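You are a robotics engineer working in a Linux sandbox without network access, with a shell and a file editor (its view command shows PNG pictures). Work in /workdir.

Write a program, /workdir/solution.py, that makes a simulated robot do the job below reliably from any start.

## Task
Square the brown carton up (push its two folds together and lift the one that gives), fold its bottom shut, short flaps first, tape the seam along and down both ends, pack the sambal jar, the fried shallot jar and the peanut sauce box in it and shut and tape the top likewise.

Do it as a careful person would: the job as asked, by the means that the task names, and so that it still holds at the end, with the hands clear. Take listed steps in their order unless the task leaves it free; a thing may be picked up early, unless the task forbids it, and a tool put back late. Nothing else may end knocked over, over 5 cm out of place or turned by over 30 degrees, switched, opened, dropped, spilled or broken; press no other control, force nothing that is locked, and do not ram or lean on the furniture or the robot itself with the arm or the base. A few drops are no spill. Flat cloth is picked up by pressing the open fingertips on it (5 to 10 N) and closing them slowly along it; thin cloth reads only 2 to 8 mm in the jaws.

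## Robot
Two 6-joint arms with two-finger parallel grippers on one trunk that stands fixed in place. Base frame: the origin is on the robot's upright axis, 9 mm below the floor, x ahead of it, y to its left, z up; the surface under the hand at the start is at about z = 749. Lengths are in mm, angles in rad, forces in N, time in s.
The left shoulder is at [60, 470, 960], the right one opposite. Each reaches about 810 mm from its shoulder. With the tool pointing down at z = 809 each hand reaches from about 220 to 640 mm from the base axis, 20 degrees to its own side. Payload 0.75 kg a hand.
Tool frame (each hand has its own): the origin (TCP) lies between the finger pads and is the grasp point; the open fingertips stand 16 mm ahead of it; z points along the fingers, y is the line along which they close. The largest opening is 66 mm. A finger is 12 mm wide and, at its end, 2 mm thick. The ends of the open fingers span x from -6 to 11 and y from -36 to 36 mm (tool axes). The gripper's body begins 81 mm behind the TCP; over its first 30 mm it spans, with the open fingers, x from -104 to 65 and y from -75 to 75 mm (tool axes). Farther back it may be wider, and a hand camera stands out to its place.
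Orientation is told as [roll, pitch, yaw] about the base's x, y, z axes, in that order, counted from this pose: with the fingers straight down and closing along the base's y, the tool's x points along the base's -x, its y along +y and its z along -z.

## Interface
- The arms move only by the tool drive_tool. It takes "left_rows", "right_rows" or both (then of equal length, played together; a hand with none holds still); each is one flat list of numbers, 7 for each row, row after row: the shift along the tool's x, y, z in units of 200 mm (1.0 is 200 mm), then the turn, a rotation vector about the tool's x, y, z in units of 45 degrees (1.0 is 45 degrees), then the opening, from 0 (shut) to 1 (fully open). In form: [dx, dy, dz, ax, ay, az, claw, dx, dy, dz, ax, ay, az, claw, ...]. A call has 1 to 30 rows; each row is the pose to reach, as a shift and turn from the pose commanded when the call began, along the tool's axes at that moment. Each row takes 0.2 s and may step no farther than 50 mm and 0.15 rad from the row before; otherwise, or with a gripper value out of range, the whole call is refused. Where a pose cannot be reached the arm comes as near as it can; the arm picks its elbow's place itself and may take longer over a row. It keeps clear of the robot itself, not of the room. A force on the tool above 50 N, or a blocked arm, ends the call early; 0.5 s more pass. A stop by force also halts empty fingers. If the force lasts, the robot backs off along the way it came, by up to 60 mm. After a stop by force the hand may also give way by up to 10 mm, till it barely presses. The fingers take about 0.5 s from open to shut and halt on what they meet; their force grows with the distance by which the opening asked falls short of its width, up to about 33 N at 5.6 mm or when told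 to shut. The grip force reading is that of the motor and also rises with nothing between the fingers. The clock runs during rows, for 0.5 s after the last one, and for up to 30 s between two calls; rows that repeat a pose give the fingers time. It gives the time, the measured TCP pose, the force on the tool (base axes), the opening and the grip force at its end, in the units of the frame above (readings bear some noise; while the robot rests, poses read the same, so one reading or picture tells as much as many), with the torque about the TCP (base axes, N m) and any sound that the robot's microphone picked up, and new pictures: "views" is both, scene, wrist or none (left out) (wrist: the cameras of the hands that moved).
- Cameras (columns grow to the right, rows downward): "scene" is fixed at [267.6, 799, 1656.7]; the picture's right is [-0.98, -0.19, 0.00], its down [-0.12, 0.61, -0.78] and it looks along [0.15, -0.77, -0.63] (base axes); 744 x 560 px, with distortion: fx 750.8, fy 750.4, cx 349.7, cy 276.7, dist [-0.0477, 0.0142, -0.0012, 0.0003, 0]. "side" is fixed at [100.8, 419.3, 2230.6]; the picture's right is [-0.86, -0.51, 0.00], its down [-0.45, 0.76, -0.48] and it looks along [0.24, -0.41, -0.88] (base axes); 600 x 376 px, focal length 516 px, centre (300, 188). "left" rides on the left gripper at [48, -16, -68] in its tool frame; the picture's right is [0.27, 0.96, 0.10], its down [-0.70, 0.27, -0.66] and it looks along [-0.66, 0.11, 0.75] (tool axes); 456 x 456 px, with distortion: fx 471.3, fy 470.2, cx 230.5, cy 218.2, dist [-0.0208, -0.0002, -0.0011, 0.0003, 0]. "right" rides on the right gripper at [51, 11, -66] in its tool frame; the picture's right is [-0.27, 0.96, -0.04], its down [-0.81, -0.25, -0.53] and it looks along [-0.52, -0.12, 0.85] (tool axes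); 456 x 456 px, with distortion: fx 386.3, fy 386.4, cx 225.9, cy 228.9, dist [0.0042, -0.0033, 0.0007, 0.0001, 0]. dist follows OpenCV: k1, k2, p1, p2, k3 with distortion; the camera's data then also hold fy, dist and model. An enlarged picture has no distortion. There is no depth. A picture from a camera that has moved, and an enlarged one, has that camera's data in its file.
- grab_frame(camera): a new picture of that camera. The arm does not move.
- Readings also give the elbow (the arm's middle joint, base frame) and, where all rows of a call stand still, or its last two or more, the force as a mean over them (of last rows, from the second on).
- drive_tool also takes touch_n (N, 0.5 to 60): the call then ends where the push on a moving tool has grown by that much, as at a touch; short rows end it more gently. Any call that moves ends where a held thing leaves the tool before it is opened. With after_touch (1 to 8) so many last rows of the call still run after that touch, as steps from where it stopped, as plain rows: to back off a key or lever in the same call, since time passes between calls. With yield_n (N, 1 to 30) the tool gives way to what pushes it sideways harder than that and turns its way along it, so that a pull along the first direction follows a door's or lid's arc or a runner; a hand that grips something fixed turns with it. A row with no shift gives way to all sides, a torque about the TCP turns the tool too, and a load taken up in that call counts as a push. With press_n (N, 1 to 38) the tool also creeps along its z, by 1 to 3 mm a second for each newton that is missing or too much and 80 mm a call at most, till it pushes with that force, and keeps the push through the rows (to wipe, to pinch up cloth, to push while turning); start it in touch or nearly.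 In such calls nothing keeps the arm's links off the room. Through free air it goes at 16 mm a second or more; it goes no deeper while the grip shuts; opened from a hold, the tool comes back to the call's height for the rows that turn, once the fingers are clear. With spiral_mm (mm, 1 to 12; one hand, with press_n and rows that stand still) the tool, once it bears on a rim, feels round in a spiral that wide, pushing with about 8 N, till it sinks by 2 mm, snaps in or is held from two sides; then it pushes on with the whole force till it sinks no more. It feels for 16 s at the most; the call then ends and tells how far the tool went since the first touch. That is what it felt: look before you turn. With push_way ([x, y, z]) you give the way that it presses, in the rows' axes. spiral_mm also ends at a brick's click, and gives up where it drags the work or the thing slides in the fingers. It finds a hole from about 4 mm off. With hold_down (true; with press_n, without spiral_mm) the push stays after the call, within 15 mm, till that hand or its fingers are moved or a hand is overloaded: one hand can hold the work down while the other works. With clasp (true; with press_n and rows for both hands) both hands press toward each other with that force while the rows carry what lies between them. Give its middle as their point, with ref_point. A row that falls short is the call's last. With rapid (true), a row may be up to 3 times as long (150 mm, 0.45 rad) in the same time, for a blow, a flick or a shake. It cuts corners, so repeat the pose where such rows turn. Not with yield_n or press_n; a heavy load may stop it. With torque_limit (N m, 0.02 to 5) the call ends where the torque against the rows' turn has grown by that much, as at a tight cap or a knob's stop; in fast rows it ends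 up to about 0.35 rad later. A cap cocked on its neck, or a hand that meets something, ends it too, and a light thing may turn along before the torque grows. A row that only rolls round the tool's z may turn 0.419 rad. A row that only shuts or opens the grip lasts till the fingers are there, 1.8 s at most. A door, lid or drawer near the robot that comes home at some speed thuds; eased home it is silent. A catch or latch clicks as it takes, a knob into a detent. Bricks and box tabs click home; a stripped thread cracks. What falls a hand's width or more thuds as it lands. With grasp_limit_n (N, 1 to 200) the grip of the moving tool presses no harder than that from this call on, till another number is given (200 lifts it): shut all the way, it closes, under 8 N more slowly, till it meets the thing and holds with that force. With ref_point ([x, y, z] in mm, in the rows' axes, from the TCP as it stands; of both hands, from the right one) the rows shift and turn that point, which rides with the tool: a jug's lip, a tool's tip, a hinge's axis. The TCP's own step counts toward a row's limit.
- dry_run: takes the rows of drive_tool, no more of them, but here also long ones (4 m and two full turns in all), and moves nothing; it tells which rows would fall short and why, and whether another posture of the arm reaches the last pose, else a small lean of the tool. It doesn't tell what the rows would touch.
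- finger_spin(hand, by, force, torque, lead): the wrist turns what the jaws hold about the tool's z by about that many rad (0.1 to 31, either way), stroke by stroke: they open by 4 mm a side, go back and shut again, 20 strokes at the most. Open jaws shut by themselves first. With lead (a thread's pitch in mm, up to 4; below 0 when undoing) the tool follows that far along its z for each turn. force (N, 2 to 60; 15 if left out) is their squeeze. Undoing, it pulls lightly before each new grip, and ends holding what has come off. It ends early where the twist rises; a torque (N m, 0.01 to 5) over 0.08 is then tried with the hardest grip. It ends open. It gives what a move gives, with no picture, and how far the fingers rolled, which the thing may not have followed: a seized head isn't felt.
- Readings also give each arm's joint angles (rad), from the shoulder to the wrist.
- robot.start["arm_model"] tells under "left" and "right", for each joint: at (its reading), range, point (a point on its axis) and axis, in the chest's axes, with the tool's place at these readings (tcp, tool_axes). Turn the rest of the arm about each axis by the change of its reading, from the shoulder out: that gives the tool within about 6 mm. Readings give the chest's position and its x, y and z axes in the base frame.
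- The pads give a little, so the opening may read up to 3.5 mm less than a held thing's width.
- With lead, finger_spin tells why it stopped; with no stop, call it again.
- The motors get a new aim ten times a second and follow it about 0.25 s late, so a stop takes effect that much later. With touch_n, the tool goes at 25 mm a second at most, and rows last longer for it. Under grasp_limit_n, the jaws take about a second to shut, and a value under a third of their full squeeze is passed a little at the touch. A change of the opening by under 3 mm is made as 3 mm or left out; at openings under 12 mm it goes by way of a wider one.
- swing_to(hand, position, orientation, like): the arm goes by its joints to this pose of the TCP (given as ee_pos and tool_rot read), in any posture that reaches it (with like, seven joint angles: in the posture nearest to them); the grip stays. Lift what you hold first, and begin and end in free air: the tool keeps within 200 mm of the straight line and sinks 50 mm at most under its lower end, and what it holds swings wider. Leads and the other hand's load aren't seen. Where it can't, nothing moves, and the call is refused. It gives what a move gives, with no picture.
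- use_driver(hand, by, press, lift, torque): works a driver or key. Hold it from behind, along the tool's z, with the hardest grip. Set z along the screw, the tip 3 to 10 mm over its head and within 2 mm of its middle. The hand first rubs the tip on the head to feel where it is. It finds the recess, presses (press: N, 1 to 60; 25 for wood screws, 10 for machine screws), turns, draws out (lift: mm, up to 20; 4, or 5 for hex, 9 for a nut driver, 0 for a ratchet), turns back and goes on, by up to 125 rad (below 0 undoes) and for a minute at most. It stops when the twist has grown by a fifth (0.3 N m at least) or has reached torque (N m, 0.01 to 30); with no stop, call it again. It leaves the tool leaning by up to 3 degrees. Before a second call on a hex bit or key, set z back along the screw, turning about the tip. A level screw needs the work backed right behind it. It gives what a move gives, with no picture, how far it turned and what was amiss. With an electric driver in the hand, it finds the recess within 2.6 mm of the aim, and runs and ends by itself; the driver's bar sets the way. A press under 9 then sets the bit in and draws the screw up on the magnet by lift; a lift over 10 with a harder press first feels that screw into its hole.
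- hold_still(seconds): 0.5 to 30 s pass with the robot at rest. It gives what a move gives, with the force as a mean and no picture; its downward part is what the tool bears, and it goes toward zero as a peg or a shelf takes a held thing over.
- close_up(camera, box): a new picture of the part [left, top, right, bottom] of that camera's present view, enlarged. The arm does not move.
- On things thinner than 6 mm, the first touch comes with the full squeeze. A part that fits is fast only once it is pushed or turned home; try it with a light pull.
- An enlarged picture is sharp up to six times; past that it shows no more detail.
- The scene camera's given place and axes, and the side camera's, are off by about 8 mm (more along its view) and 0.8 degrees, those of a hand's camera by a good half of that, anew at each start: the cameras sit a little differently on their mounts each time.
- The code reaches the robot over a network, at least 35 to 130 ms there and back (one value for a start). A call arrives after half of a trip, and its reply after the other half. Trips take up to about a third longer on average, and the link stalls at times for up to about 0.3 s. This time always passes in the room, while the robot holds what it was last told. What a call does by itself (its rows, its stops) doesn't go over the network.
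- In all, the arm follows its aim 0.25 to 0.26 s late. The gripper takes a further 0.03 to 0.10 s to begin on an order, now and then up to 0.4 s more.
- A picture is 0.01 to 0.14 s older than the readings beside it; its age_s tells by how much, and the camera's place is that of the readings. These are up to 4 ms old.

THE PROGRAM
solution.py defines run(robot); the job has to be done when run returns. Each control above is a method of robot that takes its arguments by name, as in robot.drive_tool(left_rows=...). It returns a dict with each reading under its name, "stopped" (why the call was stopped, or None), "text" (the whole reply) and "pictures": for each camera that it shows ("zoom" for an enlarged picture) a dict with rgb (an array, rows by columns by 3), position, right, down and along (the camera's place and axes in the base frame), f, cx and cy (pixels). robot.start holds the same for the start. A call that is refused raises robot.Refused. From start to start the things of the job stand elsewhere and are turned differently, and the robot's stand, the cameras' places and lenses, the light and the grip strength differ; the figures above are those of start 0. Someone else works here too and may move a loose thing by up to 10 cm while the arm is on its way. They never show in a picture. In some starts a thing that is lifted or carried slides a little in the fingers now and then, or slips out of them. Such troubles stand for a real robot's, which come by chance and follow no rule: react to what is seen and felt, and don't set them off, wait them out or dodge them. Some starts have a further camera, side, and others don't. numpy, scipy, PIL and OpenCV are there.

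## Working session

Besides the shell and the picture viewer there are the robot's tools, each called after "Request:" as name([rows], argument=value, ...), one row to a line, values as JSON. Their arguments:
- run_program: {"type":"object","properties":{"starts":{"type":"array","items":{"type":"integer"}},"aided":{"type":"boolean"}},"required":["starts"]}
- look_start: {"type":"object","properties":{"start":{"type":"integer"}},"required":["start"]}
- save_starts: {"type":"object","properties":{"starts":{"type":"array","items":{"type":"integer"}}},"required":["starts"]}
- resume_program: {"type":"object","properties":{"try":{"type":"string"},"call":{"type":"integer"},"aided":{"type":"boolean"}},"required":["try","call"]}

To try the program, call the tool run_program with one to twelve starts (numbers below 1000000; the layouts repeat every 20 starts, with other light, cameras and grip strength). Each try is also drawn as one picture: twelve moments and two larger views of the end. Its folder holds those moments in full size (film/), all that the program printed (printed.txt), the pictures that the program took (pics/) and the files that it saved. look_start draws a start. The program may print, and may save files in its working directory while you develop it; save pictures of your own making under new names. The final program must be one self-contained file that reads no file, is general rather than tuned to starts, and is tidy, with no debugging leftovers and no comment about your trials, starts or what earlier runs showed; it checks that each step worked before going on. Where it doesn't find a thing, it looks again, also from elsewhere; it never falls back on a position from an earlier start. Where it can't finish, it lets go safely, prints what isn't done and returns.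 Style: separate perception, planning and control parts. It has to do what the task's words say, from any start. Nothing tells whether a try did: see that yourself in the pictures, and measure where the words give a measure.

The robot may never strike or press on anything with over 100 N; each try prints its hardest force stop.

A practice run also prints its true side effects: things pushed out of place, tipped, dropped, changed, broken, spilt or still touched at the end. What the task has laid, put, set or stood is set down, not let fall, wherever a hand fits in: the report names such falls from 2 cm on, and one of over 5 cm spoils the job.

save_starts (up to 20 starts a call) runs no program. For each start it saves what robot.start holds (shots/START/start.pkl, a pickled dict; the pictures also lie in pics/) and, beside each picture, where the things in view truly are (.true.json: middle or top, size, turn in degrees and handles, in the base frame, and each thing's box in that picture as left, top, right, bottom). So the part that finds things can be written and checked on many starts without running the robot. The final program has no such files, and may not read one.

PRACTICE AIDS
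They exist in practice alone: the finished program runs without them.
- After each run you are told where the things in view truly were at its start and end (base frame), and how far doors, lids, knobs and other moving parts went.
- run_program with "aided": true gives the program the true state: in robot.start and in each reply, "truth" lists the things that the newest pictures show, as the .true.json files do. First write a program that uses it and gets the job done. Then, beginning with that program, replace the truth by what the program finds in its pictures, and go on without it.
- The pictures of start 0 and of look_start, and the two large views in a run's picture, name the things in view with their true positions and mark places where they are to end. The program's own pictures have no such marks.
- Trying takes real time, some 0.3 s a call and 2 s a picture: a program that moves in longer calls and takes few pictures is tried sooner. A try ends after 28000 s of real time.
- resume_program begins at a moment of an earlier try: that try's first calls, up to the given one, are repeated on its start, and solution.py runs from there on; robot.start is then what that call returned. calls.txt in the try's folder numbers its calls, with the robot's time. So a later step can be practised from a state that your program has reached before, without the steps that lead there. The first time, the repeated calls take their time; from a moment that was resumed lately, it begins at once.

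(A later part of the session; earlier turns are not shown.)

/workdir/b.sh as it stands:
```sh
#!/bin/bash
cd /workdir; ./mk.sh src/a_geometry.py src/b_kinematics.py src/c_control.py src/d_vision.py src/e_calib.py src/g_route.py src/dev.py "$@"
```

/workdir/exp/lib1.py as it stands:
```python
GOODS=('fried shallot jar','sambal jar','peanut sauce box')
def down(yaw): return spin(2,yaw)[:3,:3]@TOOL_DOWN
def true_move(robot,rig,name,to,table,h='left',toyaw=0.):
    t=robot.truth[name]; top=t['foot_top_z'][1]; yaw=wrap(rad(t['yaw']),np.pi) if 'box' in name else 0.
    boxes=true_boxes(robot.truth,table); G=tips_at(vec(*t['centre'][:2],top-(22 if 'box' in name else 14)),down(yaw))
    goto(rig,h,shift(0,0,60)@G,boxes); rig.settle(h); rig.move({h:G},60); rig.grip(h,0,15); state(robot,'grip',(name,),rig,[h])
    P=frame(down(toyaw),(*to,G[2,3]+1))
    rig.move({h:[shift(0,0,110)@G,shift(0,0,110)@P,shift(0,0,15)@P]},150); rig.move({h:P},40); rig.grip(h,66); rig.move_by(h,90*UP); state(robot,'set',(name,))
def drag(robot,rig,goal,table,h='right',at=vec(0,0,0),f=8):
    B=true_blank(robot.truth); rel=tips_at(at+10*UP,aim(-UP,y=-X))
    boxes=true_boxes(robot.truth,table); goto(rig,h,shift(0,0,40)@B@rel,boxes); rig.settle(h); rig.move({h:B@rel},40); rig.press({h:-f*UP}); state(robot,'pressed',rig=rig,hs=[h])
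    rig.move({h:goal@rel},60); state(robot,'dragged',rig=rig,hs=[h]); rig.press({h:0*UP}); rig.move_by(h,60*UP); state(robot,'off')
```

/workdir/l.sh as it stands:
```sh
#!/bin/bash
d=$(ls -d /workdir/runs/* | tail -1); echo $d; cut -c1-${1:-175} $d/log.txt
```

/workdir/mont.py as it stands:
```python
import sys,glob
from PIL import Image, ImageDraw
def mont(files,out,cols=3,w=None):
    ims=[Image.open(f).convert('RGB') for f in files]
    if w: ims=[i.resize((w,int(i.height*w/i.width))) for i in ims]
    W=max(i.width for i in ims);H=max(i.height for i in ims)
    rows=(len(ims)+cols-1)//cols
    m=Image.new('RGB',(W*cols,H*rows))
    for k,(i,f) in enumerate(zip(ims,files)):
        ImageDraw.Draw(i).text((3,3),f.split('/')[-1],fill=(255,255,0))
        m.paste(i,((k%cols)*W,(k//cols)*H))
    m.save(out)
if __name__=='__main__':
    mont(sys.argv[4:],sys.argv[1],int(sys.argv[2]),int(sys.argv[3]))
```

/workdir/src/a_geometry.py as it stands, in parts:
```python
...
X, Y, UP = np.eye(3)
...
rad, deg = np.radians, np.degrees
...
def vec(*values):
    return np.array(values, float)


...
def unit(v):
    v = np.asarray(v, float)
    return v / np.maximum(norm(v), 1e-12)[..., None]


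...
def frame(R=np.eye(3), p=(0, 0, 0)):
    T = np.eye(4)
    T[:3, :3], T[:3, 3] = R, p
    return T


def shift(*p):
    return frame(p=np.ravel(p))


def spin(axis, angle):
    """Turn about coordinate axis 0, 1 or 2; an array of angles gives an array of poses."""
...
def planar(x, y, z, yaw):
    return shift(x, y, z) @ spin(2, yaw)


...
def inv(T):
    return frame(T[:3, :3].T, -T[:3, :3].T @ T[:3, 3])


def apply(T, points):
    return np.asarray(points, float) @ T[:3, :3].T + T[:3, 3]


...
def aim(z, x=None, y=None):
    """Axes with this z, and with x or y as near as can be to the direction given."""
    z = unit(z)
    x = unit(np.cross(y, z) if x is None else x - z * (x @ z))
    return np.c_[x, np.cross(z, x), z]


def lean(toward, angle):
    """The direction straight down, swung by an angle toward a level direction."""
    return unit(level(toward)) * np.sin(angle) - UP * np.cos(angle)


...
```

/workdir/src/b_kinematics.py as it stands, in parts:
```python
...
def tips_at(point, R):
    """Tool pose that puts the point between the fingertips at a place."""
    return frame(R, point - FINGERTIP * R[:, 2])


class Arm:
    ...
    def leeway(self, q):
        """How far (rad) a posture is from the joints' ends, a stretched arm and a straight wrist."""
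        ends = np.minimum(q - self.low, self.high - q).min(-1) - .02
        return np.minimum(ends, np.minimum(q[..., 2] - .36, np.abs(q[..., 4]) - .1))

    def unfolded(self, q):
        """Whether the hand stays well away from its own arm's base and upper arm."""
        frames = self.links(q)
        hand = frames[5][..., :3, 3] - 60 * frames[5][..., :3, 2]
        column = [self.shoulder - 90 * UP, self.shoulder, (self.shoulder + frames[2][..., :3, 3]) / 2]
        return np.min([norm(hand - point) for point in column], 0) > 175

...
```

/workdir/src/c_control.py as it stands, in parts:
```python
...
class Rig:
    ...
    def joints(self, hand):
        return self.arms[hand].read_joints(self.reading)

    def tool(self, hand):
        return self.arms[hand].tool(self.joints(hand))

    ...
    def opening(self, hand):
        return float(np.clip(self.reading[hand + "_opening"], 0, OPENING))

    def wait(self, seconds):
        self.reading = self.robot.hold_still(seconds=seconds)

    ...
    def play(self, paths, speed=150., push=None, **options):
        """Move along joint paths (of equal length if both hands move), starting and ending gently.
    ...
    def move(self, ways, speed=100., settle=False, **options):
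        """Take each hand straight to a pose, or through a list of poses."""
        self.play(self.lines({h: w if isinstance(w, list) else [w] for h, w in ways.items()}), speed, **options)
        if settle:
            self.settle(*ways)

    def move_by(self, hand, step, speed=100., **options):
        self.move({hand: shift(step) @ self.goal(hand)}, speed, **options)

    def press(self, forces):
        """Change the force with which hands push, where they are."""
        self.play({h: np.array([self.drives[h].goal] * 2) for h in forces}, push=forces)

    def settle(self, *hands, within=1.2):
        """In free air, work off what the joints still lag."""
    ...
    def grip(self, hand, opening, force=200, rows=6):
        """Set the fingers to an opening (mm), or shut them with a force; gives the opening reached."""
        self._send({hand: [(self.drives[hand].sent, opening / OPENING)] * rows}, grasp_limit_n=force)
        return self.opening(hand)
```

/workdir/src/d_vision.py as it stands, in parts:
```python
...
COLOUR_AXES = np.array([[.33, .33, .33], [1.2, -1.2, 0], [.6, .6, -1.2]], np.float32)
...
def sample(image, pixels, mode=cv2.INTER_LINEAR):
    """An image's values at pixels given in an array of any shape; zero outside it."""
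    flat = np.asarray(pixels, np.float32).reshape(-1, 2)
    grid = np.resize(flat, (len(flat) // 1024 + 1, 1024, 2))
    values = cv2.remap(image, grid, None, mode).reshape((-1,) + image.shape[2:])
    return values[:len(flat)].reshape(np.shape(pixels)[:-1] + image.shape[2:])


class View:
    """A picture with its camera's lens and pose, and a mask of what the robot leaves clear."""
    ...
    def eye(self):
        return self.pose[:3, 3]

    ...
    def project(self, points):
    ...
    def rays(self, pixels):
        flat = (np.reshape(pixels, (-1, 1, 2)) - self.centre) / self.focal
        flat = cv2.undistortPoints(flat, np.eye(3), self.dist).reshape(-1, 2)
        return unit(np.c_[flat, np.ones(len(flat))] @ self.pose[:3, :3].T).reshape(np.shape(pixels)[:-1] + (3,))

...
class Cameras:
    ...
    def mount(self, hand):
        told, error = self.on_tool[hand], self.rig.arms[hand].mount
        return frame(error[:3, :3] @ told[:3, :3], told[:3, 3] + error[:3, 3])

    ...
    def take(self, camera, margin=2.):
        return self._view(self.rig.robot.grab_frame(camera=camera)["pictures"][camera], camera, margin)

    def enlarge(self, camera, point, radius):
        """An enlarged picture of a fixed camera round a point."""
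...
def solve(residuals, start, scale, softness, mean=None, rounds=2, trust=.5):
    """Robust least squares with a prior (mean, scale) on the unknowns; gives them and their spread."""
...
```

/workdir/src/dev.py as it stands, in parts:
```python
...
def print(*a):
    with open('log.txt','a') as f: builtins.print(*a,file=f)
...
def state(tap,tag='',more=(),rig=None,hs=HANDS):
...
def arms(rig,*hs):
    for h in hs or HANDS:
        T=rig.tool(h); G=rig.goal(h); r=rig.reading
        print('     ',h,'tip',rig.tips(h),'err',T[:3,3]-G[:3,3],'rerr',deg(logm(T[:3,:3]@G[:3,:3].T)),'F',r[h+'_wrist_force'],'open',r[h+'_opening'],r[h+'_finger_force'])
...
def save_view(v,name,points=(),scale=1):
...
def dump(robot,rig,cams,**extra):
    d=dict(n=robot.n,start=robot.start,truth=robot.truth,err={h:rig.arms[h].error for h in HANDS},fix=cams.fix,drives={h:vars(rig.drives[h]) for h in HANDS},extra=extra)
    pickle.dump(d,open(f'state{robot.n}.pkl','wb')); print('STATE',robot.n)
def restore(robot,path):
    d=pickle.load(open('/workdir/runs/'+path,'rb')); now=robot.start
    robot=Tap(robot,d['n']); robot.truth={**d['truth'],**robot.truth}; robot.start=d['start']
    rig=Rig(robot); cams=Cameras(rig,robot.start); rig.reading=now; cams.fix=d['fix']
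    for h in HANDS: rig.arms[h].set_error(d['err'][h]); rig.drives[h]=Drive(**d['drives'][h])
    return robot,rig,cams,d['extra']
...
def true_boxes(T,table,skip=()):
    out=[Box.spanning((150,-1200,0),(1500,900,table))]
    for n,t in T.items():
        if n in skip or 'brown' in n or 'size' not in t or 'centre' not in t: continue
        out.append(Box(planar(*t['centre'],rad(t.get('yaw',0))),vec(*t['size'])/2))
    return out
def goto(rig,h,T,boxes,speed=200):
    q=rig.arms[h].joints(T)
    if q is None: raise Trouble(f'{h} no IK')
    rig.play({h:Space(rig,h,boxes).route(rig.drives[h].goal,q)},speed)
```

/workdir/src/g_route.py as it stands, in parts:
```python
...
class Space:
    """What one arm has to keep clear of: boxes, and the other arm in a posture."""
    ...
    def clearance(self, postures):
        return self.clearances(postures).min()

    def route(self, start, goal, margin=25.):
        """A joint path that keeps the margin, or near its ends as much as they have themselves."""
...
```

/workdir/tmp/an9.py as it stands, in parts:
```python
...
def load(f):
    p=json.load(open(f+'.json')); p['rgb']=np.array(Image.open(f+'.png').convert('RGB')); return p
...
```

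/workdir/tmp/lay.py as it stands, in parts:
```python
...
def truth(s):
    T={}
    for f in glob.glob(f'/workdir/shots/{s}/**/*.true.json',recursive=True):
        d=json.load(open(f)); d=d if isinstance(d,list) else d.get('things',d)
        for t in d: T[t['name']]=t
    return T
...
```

```bash
cd /workdir
cat > exp/e10.py <<'E'
def run(robot):
    robot,rig,cams,x=restore(robot,'015_start11/state73.pkl'); table=x['blank'][2,3]
    cams.take('scene'); g=robot.truth['red tape gun']; print(g); G=planar(*g['centre'][:2],table,rad(g['yaw']))
    boxes=true_boxes(robot.truth,table); h='right'; back=inv(cams.mount(h)); V=[]; sp=Space(rig,h,boxes)
    for i,(tg,ray,d) in enumerate([((0,0,30),(0,0,-1),340),((100,0,30),(0,0,-1),210),((100,0,30),(0,-1,-.6),200),((100,0,30),(0,1,-.6),200),((110,0,30),(-.6,-.3,-1),200),((-30,0,30),(.3,-1,-.7),260),((-30,0,30),(.3,1,-.7),260),((110,0,30),(.5,-1,-1),150)]):
        ray=G[:3,:3]@unit(ray); c=[]
        for a in np.arange(0,6.28,.3):
            q=rig.arms[h].joints(frame(aim(ray,x=X+.01*Y),apply(G,tg)-d*ray)@spin(2,a)@back)
            if q is not None and sp.clearance(q)>10 and rig.arms[h].unfolded(q) and abs(q[3])<2 and abs(q[5])<2.5: c.append(q)
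        if not c: print('none',i); continue
        q=max(c,key=lambda q:min(rig.arms[h].leeway(q),.4)-.1*abs(q[5])-.1*abs(q[3]))
        try: rig.play({h:sp.route(rig.drives[h].goal,q)},200)
        except Trouble as e: print(e); continue
        v=cams.take(h); save_view(v,f'g{i}'); V.append({k:w for k,w in vars(v).items() if k!='colour'})
    pickle.dump((G,V),open('gun.pkl','wb'))
E
./b.sh exp/lib1.py exp/e10.py
```

```text
(no output)
```

Request:
resume_program(try="015_start11", call=73, aided=true)

```text
start 11: the program ran to its end; ended at 187 s after 14 calls; force stops 0; side effects: none; picture: runs/017_start11/film.png
truly, at the start (base frame, mm): brown carton middle [401.0, -71.0, 749.0], turned -68.0 degrees; sambal jar middle [391.0, 219.0, 785.0], turned -80.0 degrees; brown carton inside top [362.0, -87.0, 821.0], turned -68.0 degrees; fried shallot jar middle [372.0, 146.0, 785.0], turned -81.0 degrees; peanut sauce box middle [507.0, 186.0, 768.0], turned 49.0 degrees; brown carton left bottom flap middle [316.0, -73.0, 756.0], turned to 0.0 degrees (shut 90.0, open 0.0); brown carton front bottom flap middle [324.0, -102.0, 749.0], turned to 0.0 degrees (shut 90.0, open 0.0); brown carton left top flap middle [464.0, -13.0, 756.0], turned to 0.0 degrees (shut 90.0, open 0.0); brown carton left wall middle [390.0, -43.0, 756.0], turned to 2.0 degrees (shut 90.0, open 0.0); brown carton back bottom flap middle [376.0, -232.0, 758.0], turned to 0.0 degrees (shut 90.0, open 0.0); brown carton front top flap middle [479.0, -40.0, 749.0], turned to 0.0 degrees (shut 90.0, open 0.0); brown carton back wall middle [453.0, -201.0, 758.0], turned to 178.0 degrees (shut 90.0, open 0.0); brown carton back top flap middle [531.0, -170.0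, 758.0], turned to 0.0 degrees (shut 90.0, open 0.0)
truly, at the end (base frame, mm): brown carton middle [413.0, -3.0, 749.0], turned -81.0 degrees; sambal jar middle [386.0, 420.0, 785.0], turned -80.0 degrees; brown carton inside top [371.0, -10.0, 821.0], turned -81.0 degrees; fried shallot jar middle [310.0, 422.0, 785.0], turned -81.0 degrees; peanut sauce box middle [470.0, 403.0, 768.0], turned 0.0 degrees; red tape gun middle [522.0, -502.0, 777.0], turned -2.0 degrees; checked tea towel middle [696.0, 407.0, 770.0], its own corners [[673.0, 481.0, 748.0], [787.0, 468.0, 748.0], [695.0, 347.0, 748.0], [559.0, 389.0, 748.0]], 21% lying open; brown carton left top flap middle [487.0, 39.0, 756.0], turned to 0.0 degrees (shut 90.0, open 0.0); brown carton left wall middle [408.0, 27.0, 756.0], turned to 2.0 degrees (shut 90.0, open 0.0); brown carton front top flap middle [496.0, 10.0, 749.0], turned to 0.0 degrees (shut 90.0, open 0.0); brown carton left bottom flap middle [329.0, 14.0, 756.0], turned to 0.0 degrees (shut 90.0, open 0.0)
truly, parts that move: brown carton left bottom flap turns from 90 (shut) to 0 (open) degrees: 0 at the start, 0 to 0 on the way, 0 at the end; brown carton front bottom flap turns from 90 (shut) to 0 (open) degrees: 0 at the start, 0 to 0 on the way, 0 at the end; brown carton left top flap turns from 90 (shut) to 0 (open) degrees: 0 at the start, 0 to 0 on the way, 0 at the end; brown carton left wall turns from 90 (shut) to 0 (open) degrees: 2 at the start, 2 to 2 on the way, 2 at the end; brown carton back bottom flap turns from 90 (shut) to 0 (open) degrees: 0 at the start, 0 to 0 on the way, 0 at the end; brown carton front top flap turns from 90 (shut) to 0 (open) degrees: 0 at the start, 0 to 0 on the way, 0 at the end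; brown carton back wall turns from 90 (shut) to 0 (open) degrees: 178 at the start, 178 to 178 on the way, 178 at the end; brown carton back top flap turns from 90 (shut) to 0 (open) degrees: 0 at the start, 0 to 0 on the way, 0 at the end
```

```bash
cd /workdir && ./l.sh; d=$(ls -d runs/* | tail -1); python3 mont.py tmp/m.png 4 0 $d/g?.png
```

```text
/workdir/runs/017_start11
{'name': 'red tape gun', 'centre': [522.0, -502.0, 777.0], 'size': [307.0, 125.0, 58.0], 'yaw': -2.0, 'tilt': 0, 'foot_top_z': [748.0, 806.0], 'handles': [[428.0, -517.0, 777.
none 4
none 7
```

View /workdir/tmp/m.png

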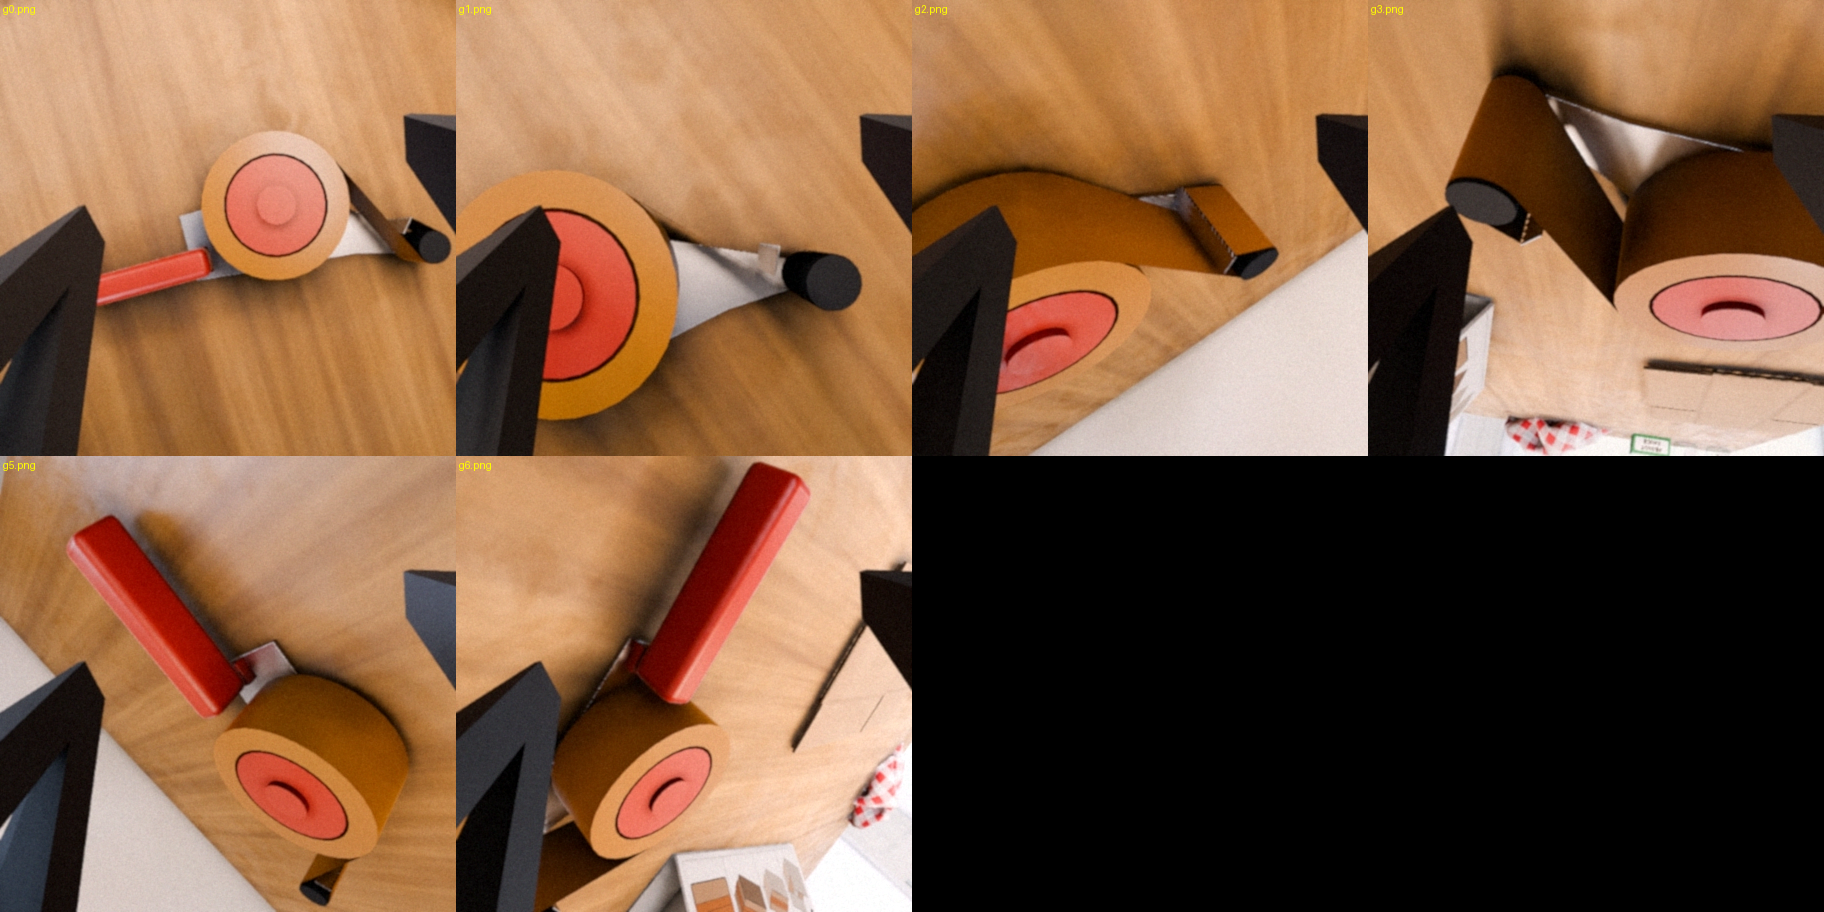

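```bash
cd /workdir && cat > tmp/lib.py <<'E'
import sys,pickle,glob,time
exec(''.join(open(f).read() for f in sorted(glob.glob('/workdir/src/[a-z]_*.py'))))
np.set_printoptions(precision=1,suppress=True,linewidth=200)
def mkview(d):
    v=View.__new__(View); vars(v).update(d); v.colour=cv2.GaussianBlur(v.rgb.astype(np.float32)@COLOUR_AXES.T,(0,0),.6); return v
def tri(views,pix):
    A=np.zeros((3,3)); b=np.zeros(3)
    for v,p in zip(views,pix):
        r=v.rays(np.array(p,float)); M=np.eye(3)-np.outer(r,r); A+=M; b+=M@v.eye
    return np.linalg.solve(A,b)
E
cat > tmp/an11.py <<'E'
exec(open('/workdir/tmp/lib.py').read())
G,V=pickle.load(open('/workdir/runs/017_start11/gun.pkl','rb')); V=[mkview(d) for d in V]
def rect(v,z,x0,x1,y0,y1,s):
    xs=np.arange(x0,x1,1/s); ys=np.arange(y1,y0,-1/s); P=np.stack(np.broadcast_arrays(xs[None],ys[:,None],float(z)),-1)
    im=(255*(sample(v.rgb,v.project(apply(G,P)),cv2.INTER_CUBIC)/255)**.7).astype(np.uint8)[...,::-1].copy()
    for x in range(x0,x1,10):
        for y in range(y0,y1,10): cv2.circle(im,(int((x-x0)*s),int((y1-y)*s)),2 if x%50==0 and y%50==0 else 0 if s<5 else 1,(255,255,0),-1)
        if x%50==0: cv2.putText(im,str(x),(int((x-x0)*s),12),0,.4,(255,255,255))
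    return im
a=rect(V[0],55,-170,170,-70,70,3); b=rect(V[1],55,90,160,-40,30,6); c=rect(V[4],43,-170,170,-70,30,3); d=rect(V[0],55,90,160,-30,20,6)
cv2.imwrite('/workdir/tmp/m.png',np.vstack([np.hstack([a,b]),np.hstack([c,d])]))
E
python3 tmp/an11.py
```

```text
(no output)
```

View /workdir/tmp/m.png

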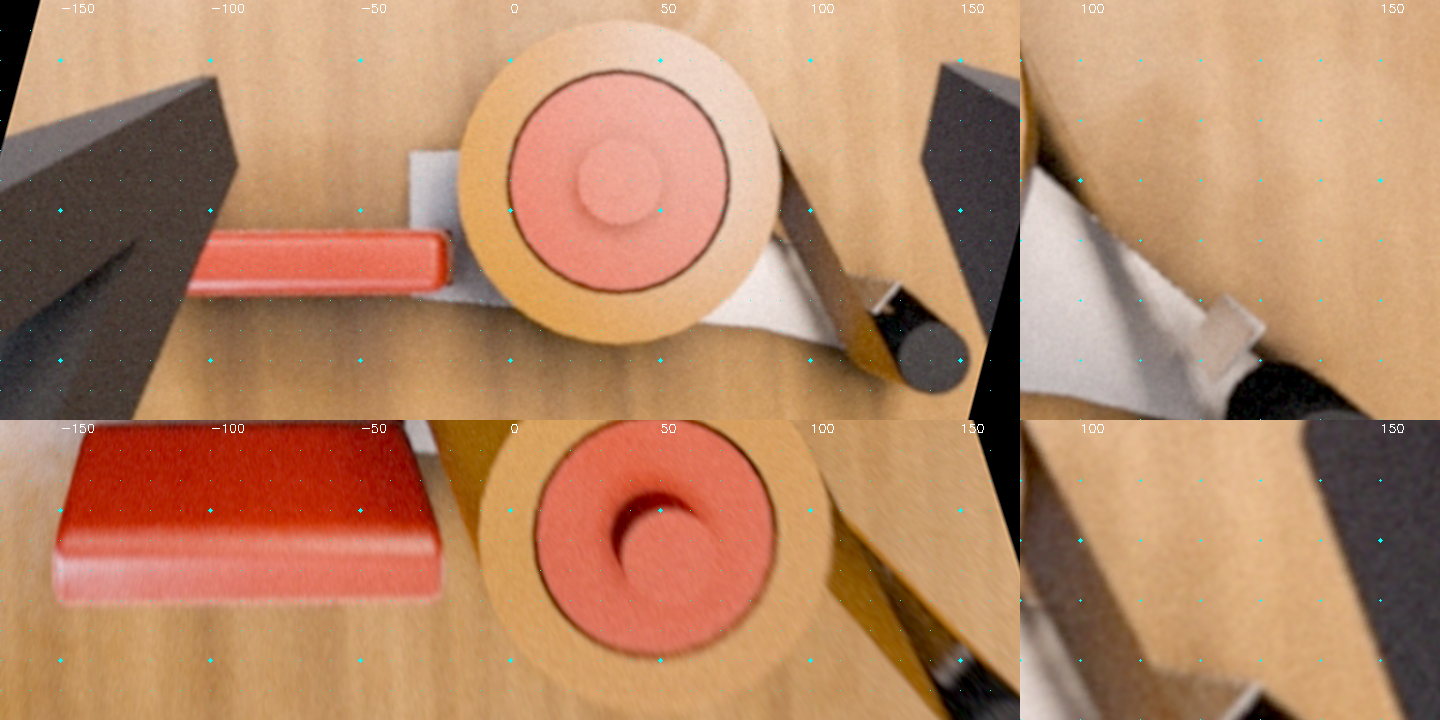

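```bash
cd /workdir
cat >> exp/lib1.py <<'E'
ROLLER=vec(141.5,-49.5,29)
def gun_pose(centre,travel,alpha):
    z=np.cross(UP,travel); R=np.c_[-UP,-travel,z]@spin(2,-rad(alpha))[:3,:3]
    return frame(R,centre-R@ROLLER)
def gun_err(robot,rig,grasp,tag=''):
    g=robot.truth['red tape gun']; G=rig.tool('right')@inv(grasp)
    print(f"   gun {tag}{'*' if g['n']!=robot.n else ''} centre",apply(inv(G),g['centre'])-[0,0,29],'handle',apply(inv(G),g['handles'][0])-[-93,-18.5,29],'tilt',g['tilt'],'open',rig.opening('right'),rig.reading['right_finger_force'],'M',rig.reading['right_moment'])
def take_gun(robot,rig,cams,table,x=-45,z=12,tilt=0):
    g=robot.truth['red tape gun']; G=planar(*g['centre'][:2],table,rad(g['yaw'])); h='right'
    grasp=tips_at(vec(x,-18,z),aim(lean(X,rad(tilt)),y=Y)); boxes=true_boxes(robot.truth,table)
    goto(rig,h,shift(0,0,70)@G@grasp,boxes); rig.grip(h,45); rig.settle(h); rig.move({h:G@grasp},50); rig.grip(h,0,200); gun_err(robot,rig,grasp,'gripped')
    rig.drives[h].load=(.3,apply(inv(grasp),(25,0,29)))
    rig.move_by(h,100*UP,60); gun_err(robot,rig,grasp,'lifted'); state(robot,rig=rig,hs=[h])
    return G,grasp
E
cat > exp/e11.py <<'E'
def run(robot):
    robot,rig,cams,x=restore(robot,'015_start11/state73.pkl'); table=x['blank'][2,3]; h='right'
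    cams.take('scene'); boxes=true_boxes(robot.truth,table)
    G,grasp=take_gun(robot,rig,cams,table); save_view(cams.take(h),'a0')
    rig.wait(10); gun_err(robot,rig,grasp,'10s')
    T=lambda x,z,a: gun_pose(vec(x,-150,table+24+z),-X,a)@grasp
    shot=lambda n: save_view(cams.enlarge('scene',vec(430,-150,table+60),150),n)
    rig.move({h:[shift(0,0,280)@G@grasp,T(500,60,-20)]},100); shot('a1'); gun_err(robot,rig,grasp,'hang'); state(robot,rig=rig,hs=[h]); rig.settle(h)
    L=tips_at(vec(400,50,table+9),aim(lean(-Y,rad(30)),x=Y)); goto(rig,'left',shift(0,0,40)@L,boxes); rig.move({'left':L},40); rig.press({'left':-18*UP})
    dump(robot,rig,cams,**x,G=G,grasp=grasp)
    rig.move({h:T(500,0,-20)},40); state(robot,'down',rig=rig,hs=[h]); gun_err(robot,rig,grasp)
    rig.press({h:-6*UP}); state(robot,'press',rig=rig,hs=[h]); gun_err(robot,rig,grasp)
    for xx in (470,430,390):
        rig.move({h:T(xx,0,-20)},40); state(robot,f'{xx}',rig=rig,hs=[h]); gun_err(robot,rig,grasp)
    shot('a2'); dump(robot,rig,cams,**x,G=G,grasp=grasp)
    for a in (10,40,50,60):
        rig.move({h:[T(390,0,b) for b in np.linspace(a-(30 if a<45 else 10),a,4)[1:]]},60); state(robot,f'tilt {a}',rig=rig,hs=[h]); gun_err(robot,rig,grasp)
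    shot('a3')
    rig.move({h:T(370,0,60)},40); state(robot,f'pull',rig=rig,hs=[h]); gun_err(robot,rig,grasp); shot('a4')
    rig.move({h:T(350,40,60)},40,push={h:0*UP}); state(robot,f'off',rig=rig,hs=[h]); gun_err(robot,rig,grasp); shot('a5')
    print(list(robot.truth))
E
./b.sh exp/lib1.py exp/e11.py
```

```text
(no output)
```

Request:
resume_program(try="015_start11", call=73, aided=true)

```text
start 11: the program ran to its end; ended at 227 s after 33 calls; force stops 0; side effects: carton left is still touched; tape gun is still touched; picture: runs/018_start11/film.png
truly, at the start (base frame, mm): brown carton middle [401.0, -71.0, 749.0], turned -68.0 degrees; sambal jar middle [391.0, 219.0, 785.0], turned -80.0 degrees; brown carton inside top [362.0, -87.0, 821.0], turned -68.0 degrees; fried shallot jar middle [372.0, 146.0, 785.0], turned -81.0 degrees; peanut sauce box middle [507.0, 186.0, 768.0], turned 49.0 degrees; brown carton left bottom flap middle [316.0, -73.0, 756.0], turned to 0.0 degrees (shut 90.0, open 0.0); brown carton front bottom flap middle [324.0, -102.0, 749.0], turned to 0.0 degrees (shut 90.0, open 0.0); brown carton left top flap middle [464.0, -13.0, 756.0], turned to 0.0 degrees (shut 90.0, open 0.0); brown carton left wall middle [390.0, -43.0, 756.0], turned to 2.0 degrees (shut 90.0, open 0.0); brown carton back bottom flap middle [376.0, -232.0, 758.0], turned to 0.0 degrees (shut 90.0, open 0.0); brown carton front top flap middle [479.0, -40.0, 749.0], turned to 0.0 degrees (shut 90.0, open 0.0); brown carton back wall middle [453.0, -201.0, 758.0], turned to 178.0 degrees (shut 90.0, open 0.0); brown carton back top flap middle [531.0, -170.0, 758.0], turned to 0.0 degrees (shut 90.0, open 0.0)
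truly, at the end (base frame, mm): brown carton middle [413.0, -4.0, 749.0], turned -81.0 degrees; sambal jar middle [386.0, 420.0, 785.0], turned -80.0 degrees; brown carton inside top [371.0, -11.0, 821.0], turned -81.0 degrees; fried shallot jar middle [310.0, 422.0, 785.0], turned -81.0 degrees; peanut sauce box middle [470.0, 403.0, 768.0], turned 0.0 degrees; brown carton left wall middle [408.0, 25.0, 756.0], turned to 2.1 degrees (shut 90.0, open 0.0); red tape gun middle [497.0, -151.0, 840.0], turned -179.0 degrees; brown carton left bottom flap middle [329.0, 13.0, 756.0], turned to 0.0 degrees (shut 90.0, open 0.0); brown carton left top flap middle [487.0, 38.0, 756.0], turned to 0.0 degrees (shut 90.0, open 0.0); brown carton front bottom flap middle [330.0, -17.0, 749.0], turned to 0.0 degrees (shut 90.0, open 0.0); brown carton front top flap middle [496.0, 9.0, 749.0], turned to 0.1 degrees (shut 90.0, open 0.0); brown carton back top flap middle [518.0, -130.0, 758.0], turned to 0.5 degrees (shut 90.0, open 0.0); brown carton back wall middle [435.0, -143.0, 758.0], turned to 178.0 degrees (shut 90.0, open 0.0); brown carton back bottom flap middle [352.0, -156.0, 758.0], turned to 0.0 degrees (shut 90.0, open 0.0); carton leaflet middle [848.0, -139.0, 880.0], turned -102.0 degrees
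truly, parts that move: brown carton left bottom flap turns from 90 (shut) to 0 (open) degrees: 0 at the start, 0 to 0 on the way, 0 at the end; brown carton front bottom flap turns from 90 (shut) to 0 (open) degrees: 0 at the start, 0 to 0 on the way, 0 at the end; brown carton left top flap turns from 90 (shut) to 0 (open) degrees: 0 at the start, 0 to 0 on the way, 0 at the end; brown carton left wall turns from 90 (shut) to 0 (open) degrees: 2 at the start, 2 to 2.1 on the way, 2.1 at the end; brown carton back bottom flap turns from 90 (shut) to 0 (open) degrees: 0 at the start, 0 to 0 on the way, 0 at the end; brown carton front top flap turns from 90 (shut) to 0 (open) degrees: 0 at the start, 0 to 0.1 on the way, 0.1 at the end; brown carton back wall turns from 90 (shut) to 0 (open) degrees: 178 at the start, 178 to 178 on the way, 178 at the end; brown carton back top flap turns from 90 (shut) to 0 (open) degrees: 0 at the start, 0 to 0.6 on the way, 0.5 at the end
```

```bash
cd /workdir && ./l.sh 400 | sed 's/bw=178 lw=2//; s/carton //'; d=$(ls -d runs/* | tail -1); python3 mont.py tmp/m.png 3 500 $d/a?.png
```

```text
/workdir/runs/018_start11
   gun gripped centre [ 0.1 -0.3  0.6] handle [-0.3  1.5  0.9] tilt 0 open 21.6 23.8 M [-0.03, 0.12, -0.01]
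   gun lifted centre [0.2 0.  0.9] handle [-0.2  0.9  0.8] tilt 1 open 21.6 24.1 M [-0.12, 0.18, -0.04]
[83] : [413, -3, 749] yaw -81 tilt 0  |r e[-1.5  1.1 -3.8] F[0, 1, -10] o21.6
   gun 10s centre [ 0.2  0.  -0.2] handle [-0.2  0.9  0.7] tilt 1 open 21.6 24.1 M [-0.12, 0.18, -0.03]
   gun hang centre [ 1.2 -0.6 -0.5] handle [-0.2  0.9 -0.1] tilt 90 open 21.6 23.3 M [0.0, 0.25, 0.25]
[87] : [413, -3, 749] yaw -81 tilt 0  |r e[ 0.1  0.6 -4.2] F[2, 0, 0] o21.6
STATE 91
[92] down: [413, -4, 749] yaw -81 tilt 0  |r e[-0.1  1.   1. ] F[2, -1, 1] o21.6
   gun  centre [ 0.1 -1.  -0.3] handle [-0.4  0.4  0.2] tilt 90 open 21.6 23.7 M [-0.3, 0.24, -0.15]
[93] press: [413, -4, 749] yaw -81 tilt 0 btf=0  |r e[-0.3  1.   0.8] F[1, 0, 7] o21.6
   gun  centre [ 0.  -1.1 -0. ] handle [-0.9  0.2 -0.1] tilt 91 open 21.6 23.9 M [-0.26, 0.12, -0.08]
[94] 470: [413, -4, 749] yaw -81 tilt 0 btf=0  |r e[ 1.2 -0.6  0.4] F[10, 3, -5] o21.6
   gun  centre [ 0.1 -0.7 -0.1] handle [ 0.   0.6 -0.2] tilt 90 open 21.6 23.7 M [-0.02, -0.05, 0.13]
[95] 430: [413, -4, 749] yaw -81 tilt 0 btf=0  |r e[ 2.5 -1.   0.4] F[9, 3, -4] o21.6
   gun  centre [ 0.  -1.1 -0.5] handle [-0.1  0.4 -0.5] tilt 90 open 21.6 23.6 M [-0.05, -0.05, 0.0]
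[96] 390: [413, -4, 749] yaw -81 tilt 0 btf=0  |r e[ 2.8 -1.3  0.4] F[8, 2, -2] o21.6
   gun  centre [-0.1 -1.4 -0.9] handle [-0.2  0.2  0.1] tilt 90 open 21.6 24.0 M [-0.18, -0.14, 0.05]
STATE 97
[98] tilt 10: [413, -4, 749] yaw -81 tilt 0 btf=0  |r e[ 3.5 -1.9 -1.1] F[-8, -2, 6] o21.8
   gun  centre [ 0.3 -1.  -0.1] handle [-0.  -0.2  0. ] tilt 90 open 21.8 24.0 M [-0.03, 0.39, -0.16]
[99] tilt 40: [413, -4, 749] yaw -81 tilt 0 btf=0  |r e[ 0.7 -0.3 -2.7] F[-10, -1, 7] o21.8
   gun  centre [-0.4 -1.6 -0.4] handle [-0.8 -0.2 -0.2] tilt 90 open 21.8 23.8 M [-0.18, 0.14, -0.03]
[100] tilt 50: [413, -4, 749] yaw -81 tilt 0 btf=1  |r e[ 7.3 -0.3 16.7] F[-8, -1, 16] o22.0
   gun  centre [ 0.2 -3.   1.3] handle [-0.5  1.2 -1.8] tilt 90 open 22.0 23.4 M [0.2, 0.48, -0.04]
[101] tilt 60: [413, -4, 749] yaw -81 tilt 0 btf=1  |r e[15.5 -1.2 34.4] F[-2, 2, 23] o22.8
   gun  centre [ 0.1 -5.7  2.7] handle [-1.3  3.5 -2.8] tilt 90 open 22.8 23.9 M [-0.23, 0.52, 0.22]
[103] pull: [413, -4, 749] yaw -81 tilt 0 btf=0  |r e[19.  -5.8 34.4] F[16, 3, 12] o22.8
   gun  centre [ 0.7 -6.   1.9] handle [-0.9  3.9 -2.4] tilt 90 open 22.8 24.6 M [-0.14, 0.47, 0.08]
[105] off: [413, -4, 749] yaw -81 tilt 0 btf=0  |r e[ 0.7 -0.4 -1.7] F[14, 4, -12] o21.8
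   gun  centre [-0.4 -2.2  0.6] handle [-0.6  0.4 -0.6] tilt 90 open 21.8 24.4 M [0.04, -0.09, -0.15]
['brown carton', 'sambal jar', 'brown inside', 'fried shallot jar', 'peanut sauce box', 'brown carton left bottom flap', 'brown carton front bottom flap', 'brown carton left top flap', 'brown carton left wall', 'brown carton back bottom flap', 'brown carton front top flap', 'brown carton back wall', 'brown carton back top flap', 'red tape gun', 'brown carton right bottom flap', 'checked tea
```

View /workdir/tmp/m.png

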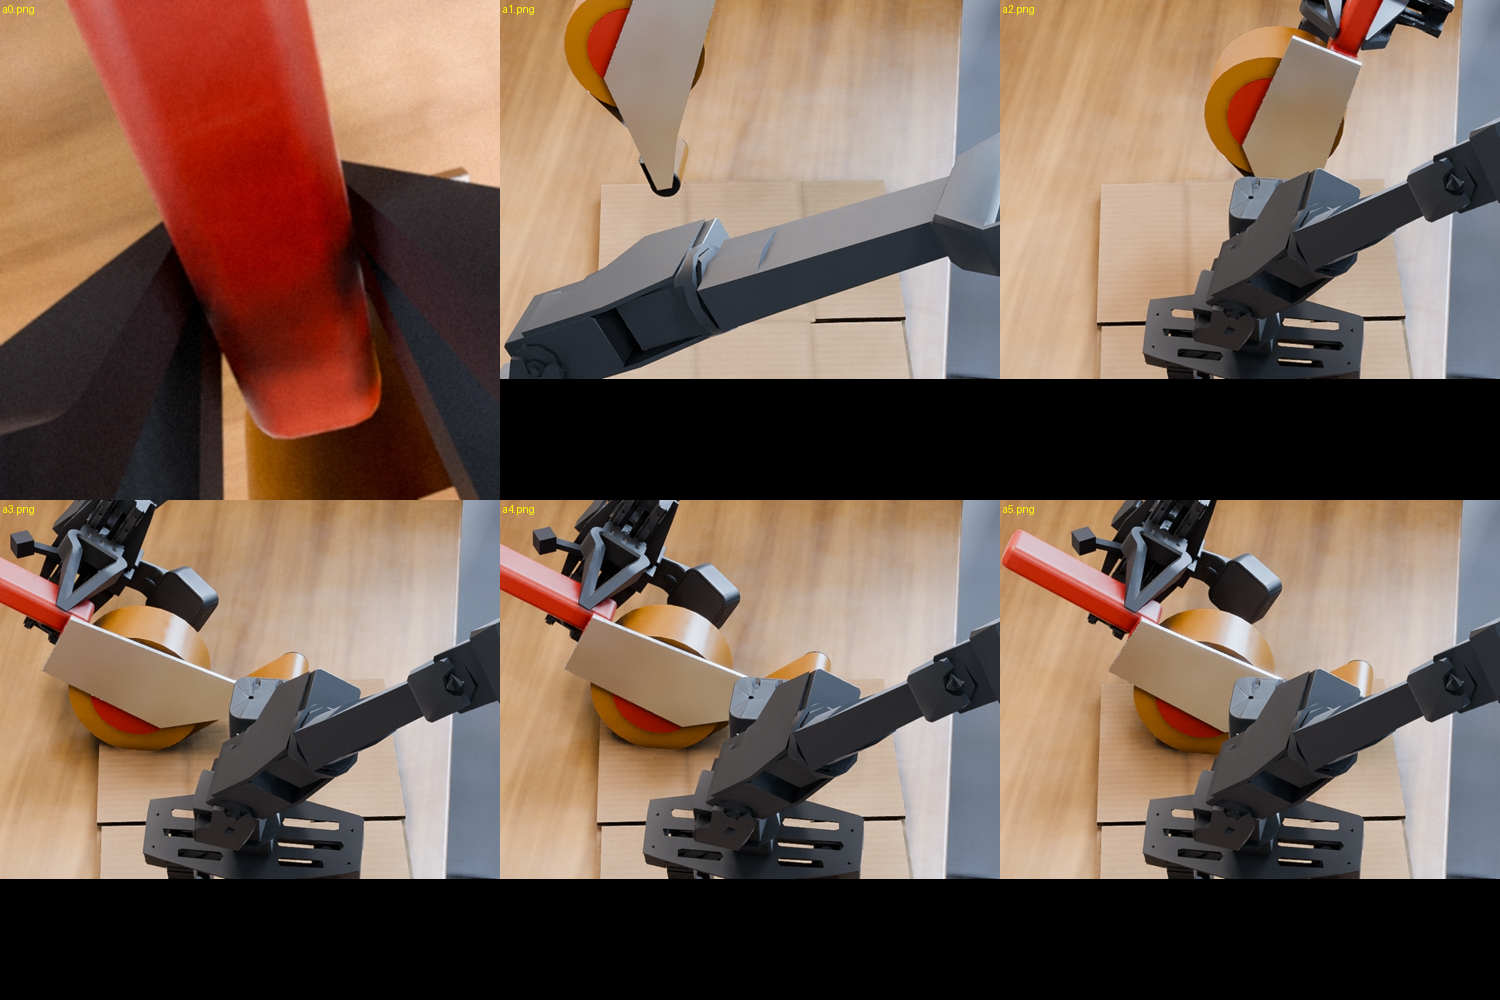

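```bash
cd /workdir
cat > exp/e12.py <<'E'
def run(robot):
    robot,rig,cams,x=restore(robot,'018_start11/state91.pkl'); table=x['blank'][2,3]; h='right'; grasp=x['grasp']
    rig.drives[h].load=(.42,rig.drives[h].load[1])
    T=lambda x,z,a: gun_pose(vec(x,-150,table+24+z),-X,a)@grasp
    shot=lambda n: save_view(cams.enlarge('side',vec(430,-150,table+30),150),n)
    for i,(a,f,x0,x1) in enumerate(((-42,16,490,390),(20,16,490,390),(30,12,390,490),(-70,10,500,420))):
        rig.move({h:T(x0,40,a)},100); rig.move({h:T(x0,0,a)},40); rig.press({h:-f*UP}); rig.wait(2); state(robot,f'press {a}',rig=rig,hs=[h])
        rig.move({h:T(x1,0,a)},25); state(robot,f'end',rig=rig,hs=[h]); gun_err(robot,rig,grasp)
        rig.move({h:T(x1,40,a)},40,push={h:0*UP}); state(robot,f'off',rig=rig,hs=[h]); shot(f'a{i}')
E
./b.sh exp/lib1.py exp/e12.py
```

```text
(no output)
```

Request:
resume_program(try="018_start11", call=91, aided=true)

```text
start 11: the program ran to its end; ended at 270 s after 28 calls; force stops 0; side effects: carton left is still touched; tape gun is still touched; picture: runs/019_start11/film.png
truly, at the start (base frame, mm): brown carton middle [401.0, -71.0, 749.0], turned -68.0 degrees; sambal jar middle [391.0, 219.0, 785.0], turned -80.0 degrees; brown carton inside top [362.0, -87.0, 821.0], turned -68.0 degrees; fried shallot jar middle [372.0, 146.0, 785.0], turned -81.0 degrees; peanut sauce box middle [507.0, 186.0, 768.0], turned 49.0 degrees; brown carton left bottom flap middle [316.0, -73.0, 756.0], turned to 0.0 degrees (shut 90.0, open 0.0); brown carton front bottom flap middle [324.0, -102.0, 749.0], turned to 0.0 degrees (shut 90.0, open 0.0); brown carton left top flap middle [464.0, -13.0, 756.0], turned to 0.0 degrees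 (shut 90.0, open 0.0); brown carton left wall middle [390.0, -43.0, 756.0], turned to 2.0 degrees (shut 90.0, open 0.0); brown carton back bottom flap middle [376.0, -232.0, 758.0], turned to 0.0 degrees (shut 90.0, open 0.0); brown carton front top flap middle [479.0, -40.0, 749.0], turned to 0.0 degrees (shut 90.0, open 0.0); brown carton back wall middle [453.0, -201.0, 758.0], turned to 178.0 degrees (shut 90.0, open 0.0); brown carton back top flap middle [531.0, -170.0, 758.0], turned to 0.0 degrees (shut 90.0, open 0.0)
truly, at the end (base frame, mm): brown carton middle [413.0, -5.0, 749.0], turned -81.0 degrees; sambal jar middle [386.0, 420.0, 785.0], turned -80.0 degrees; brown carton inside top [372.0, -11.0, 821.0], turned -81.0 degrees; fried shallot jar middle [310.0, 422.0, 785.0], turned -81.0 degrees; peanut sauce box middle [470.0, 403.0, 768.0], turned 0.0 degrees; brown carton left wall middle [408.0, 25.0, 756.0], turned to 2.0 degrees (shut 90.0, open 0.0); red tape gun middle [303.0, -146.0, 903.0], turned 5.0 degrees; brown carton left bottom flap middle [329.0, 13.0, 756.0], turned to 0.0 degrees (shut 90.0, open 0.0); brown carton left top flap middle [487.0, 38.0, 756.0], turned to 0.0 degrees (shut 90.0, open 0.0); brown carton front bottom flap middle [330.0, -18.0, 749.0], turned to 0.0 degrees (shut 90.0, open 0.0); brown carton front top flap middle [496.0, 8.0, 749.0], turned to 0.0 degrees (shut 90.0, open 0.0); brown carton back bottom flap middle [352.0, -156.0, 758.0], turned to 0.5 degrees (shut 90.0, open 0.0); brown carton back wall middle [435.0, -143.0, 758.0], turned to 178.0 degrees (shut 90.0, open 0.0); brown carton back top flap middle [518.0, -130.0, 758.0], turned to 0.5 degrees (shut 90.0, open 0.0)
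truly, parts that move: brown carton left bottom flap turns from 90 (shut) to 0 (open) degrees: 0 at the start, 0 to 0 on the way, 0 at the end; brown carton front bottom flap turns from 90 (shut) to 0 (open) degrees: 0 at the start, 0 to 0 on the way, 0 at the end; brown carton left top flap turns from 90 (shut) to 0 (open) degrees: 0 at the start, 0 to 0 on the way, 0 at the end; brown carton left wall turns from 90 (shut) to 0 (open) degrees: 2 at the start, 2 to 2.1 on the way, 2 at the end; brown carton back bottom flap turns from 90 (shut) to 0 (open) degrees: 0 at the start, 0 to 0.5 on the way, 0.5 at the end; brown carton front top flap turns from 90 (shut) to 0 (open) degrees: 0 at the start, 0 to 0 on the way, 0 at the end; brown carton back wall turns from 90 (shut) to 0 (open) degrees: 178 at the start, 178 to 178 on the way, 178 at the end; brown carton back top flap turns from 90 (shut) to 0 (open) degrees: 0 at the start, 0 to 0.5 on the way, 0.5 at the end
```

```bash
cd /workdir && ./l.sh 130 | sed 's/bw=178 lw=2//; s/carton //'; d=$(ls -d runs/* | tail -1); python3 mont.py tmp/m.png 4 380 $d/a?.png
```

```text
/workdir/runs/019_start11
[95] press -42: [413, -4, 749] yaw -81 tilt 0 btf=0  |r e[ 0.7  2.4 -9.1] F[-1, -1, 7] o22.2
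[96] end: [413, -4, 749] yaw -81 tilt 0 btf=0  |r e[  1.7  -1.7 -10.7] F[7, 2, -2] o22.4
   gun  centre [-1.6  2.5 -1. ] handle [-0.7 -3.   0.2] tilt 89 open 22.4 24.1 M [-0.09, -0.54, 0.03]
[97] off: [413, -4, 749] yaw -81 tilt 0 btf=0  |r e[-2.8 -1.4 -3.8] F[2, 0, -12] o21.8
[102] press 20: [413, -4, 749] yaw -81 tilt 0 btf=0  |r e[  3.2  -2.1 -17.3] F[3, 1, 8] o23.0
[103] end: [413, -4, 749] yaw -81 tilt 0 bbf=0 btf=0  |r e[  0.7  -1.9 -19.6] F[11, 2, -6] o23.2
   gun  centre [ 1.5 -7.3 -2.9] handle [-0.4  5.7  1.6] tilt 90 open 23.2 24.1 M [0.13, 0.58, 0.12]
[104] off: [413, -4, 749] yaw -81 tilt 0 bbf=0 btf=0  |r e[-2.5 -0.2 -7. ] F[0, -1, -11] o21.8
[109] press 30: [413, -5, 749] yaw -81 tilt 0 bbf=0 btf=0  |r e[  3.9  -1.2 -11.3] F[0, 1, 6] o22.2
[110] end: [413, -5, 749] yaw -81 tilt 0 bbf=0 btf=0  |r e[ -1.9   1.3 -20.9] F[-18, -4, 6] o22.6
   gun  centre [ 1.8 -6.  -3.9] handle [0.  4.2 3.2] tilt 92 open 22.6 24.3 M [-0.01, 0.64, -0.11]
[111] off: [413, -5, 749] yaw -81 tilt 0 bbf=0 btf=0  |r e[-0.9 -0.5 -8.4] F[9, 4, -11] o21.8
[116] press -70: [413, -5, 749] yaw -81 tilt 0 bbf=0 btf=0  |r e[-0.8  1.4 -6.2] F[-3, -1, 5] o21.8
[117] end: [413, -5, 749] yaw -81 tilt 0 bbf=0 btf=0  |r e[ 1.1 -0.9 -6.5] F[4, 1, -8] o21.8
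   gun  centre [-0.1  0.5 -4.1] handle [ 0.4 -0.9  2.9] tilt 90 open 21.8 23.9 M [-0.21, -0.13, 0.04]
[118] off: [413, -5, 749] yaw -81 tilt 0 bbf=0 btf=0  |r e[-2.1 -0.7 -2.4] F[4, 2, -14] o21.6
```

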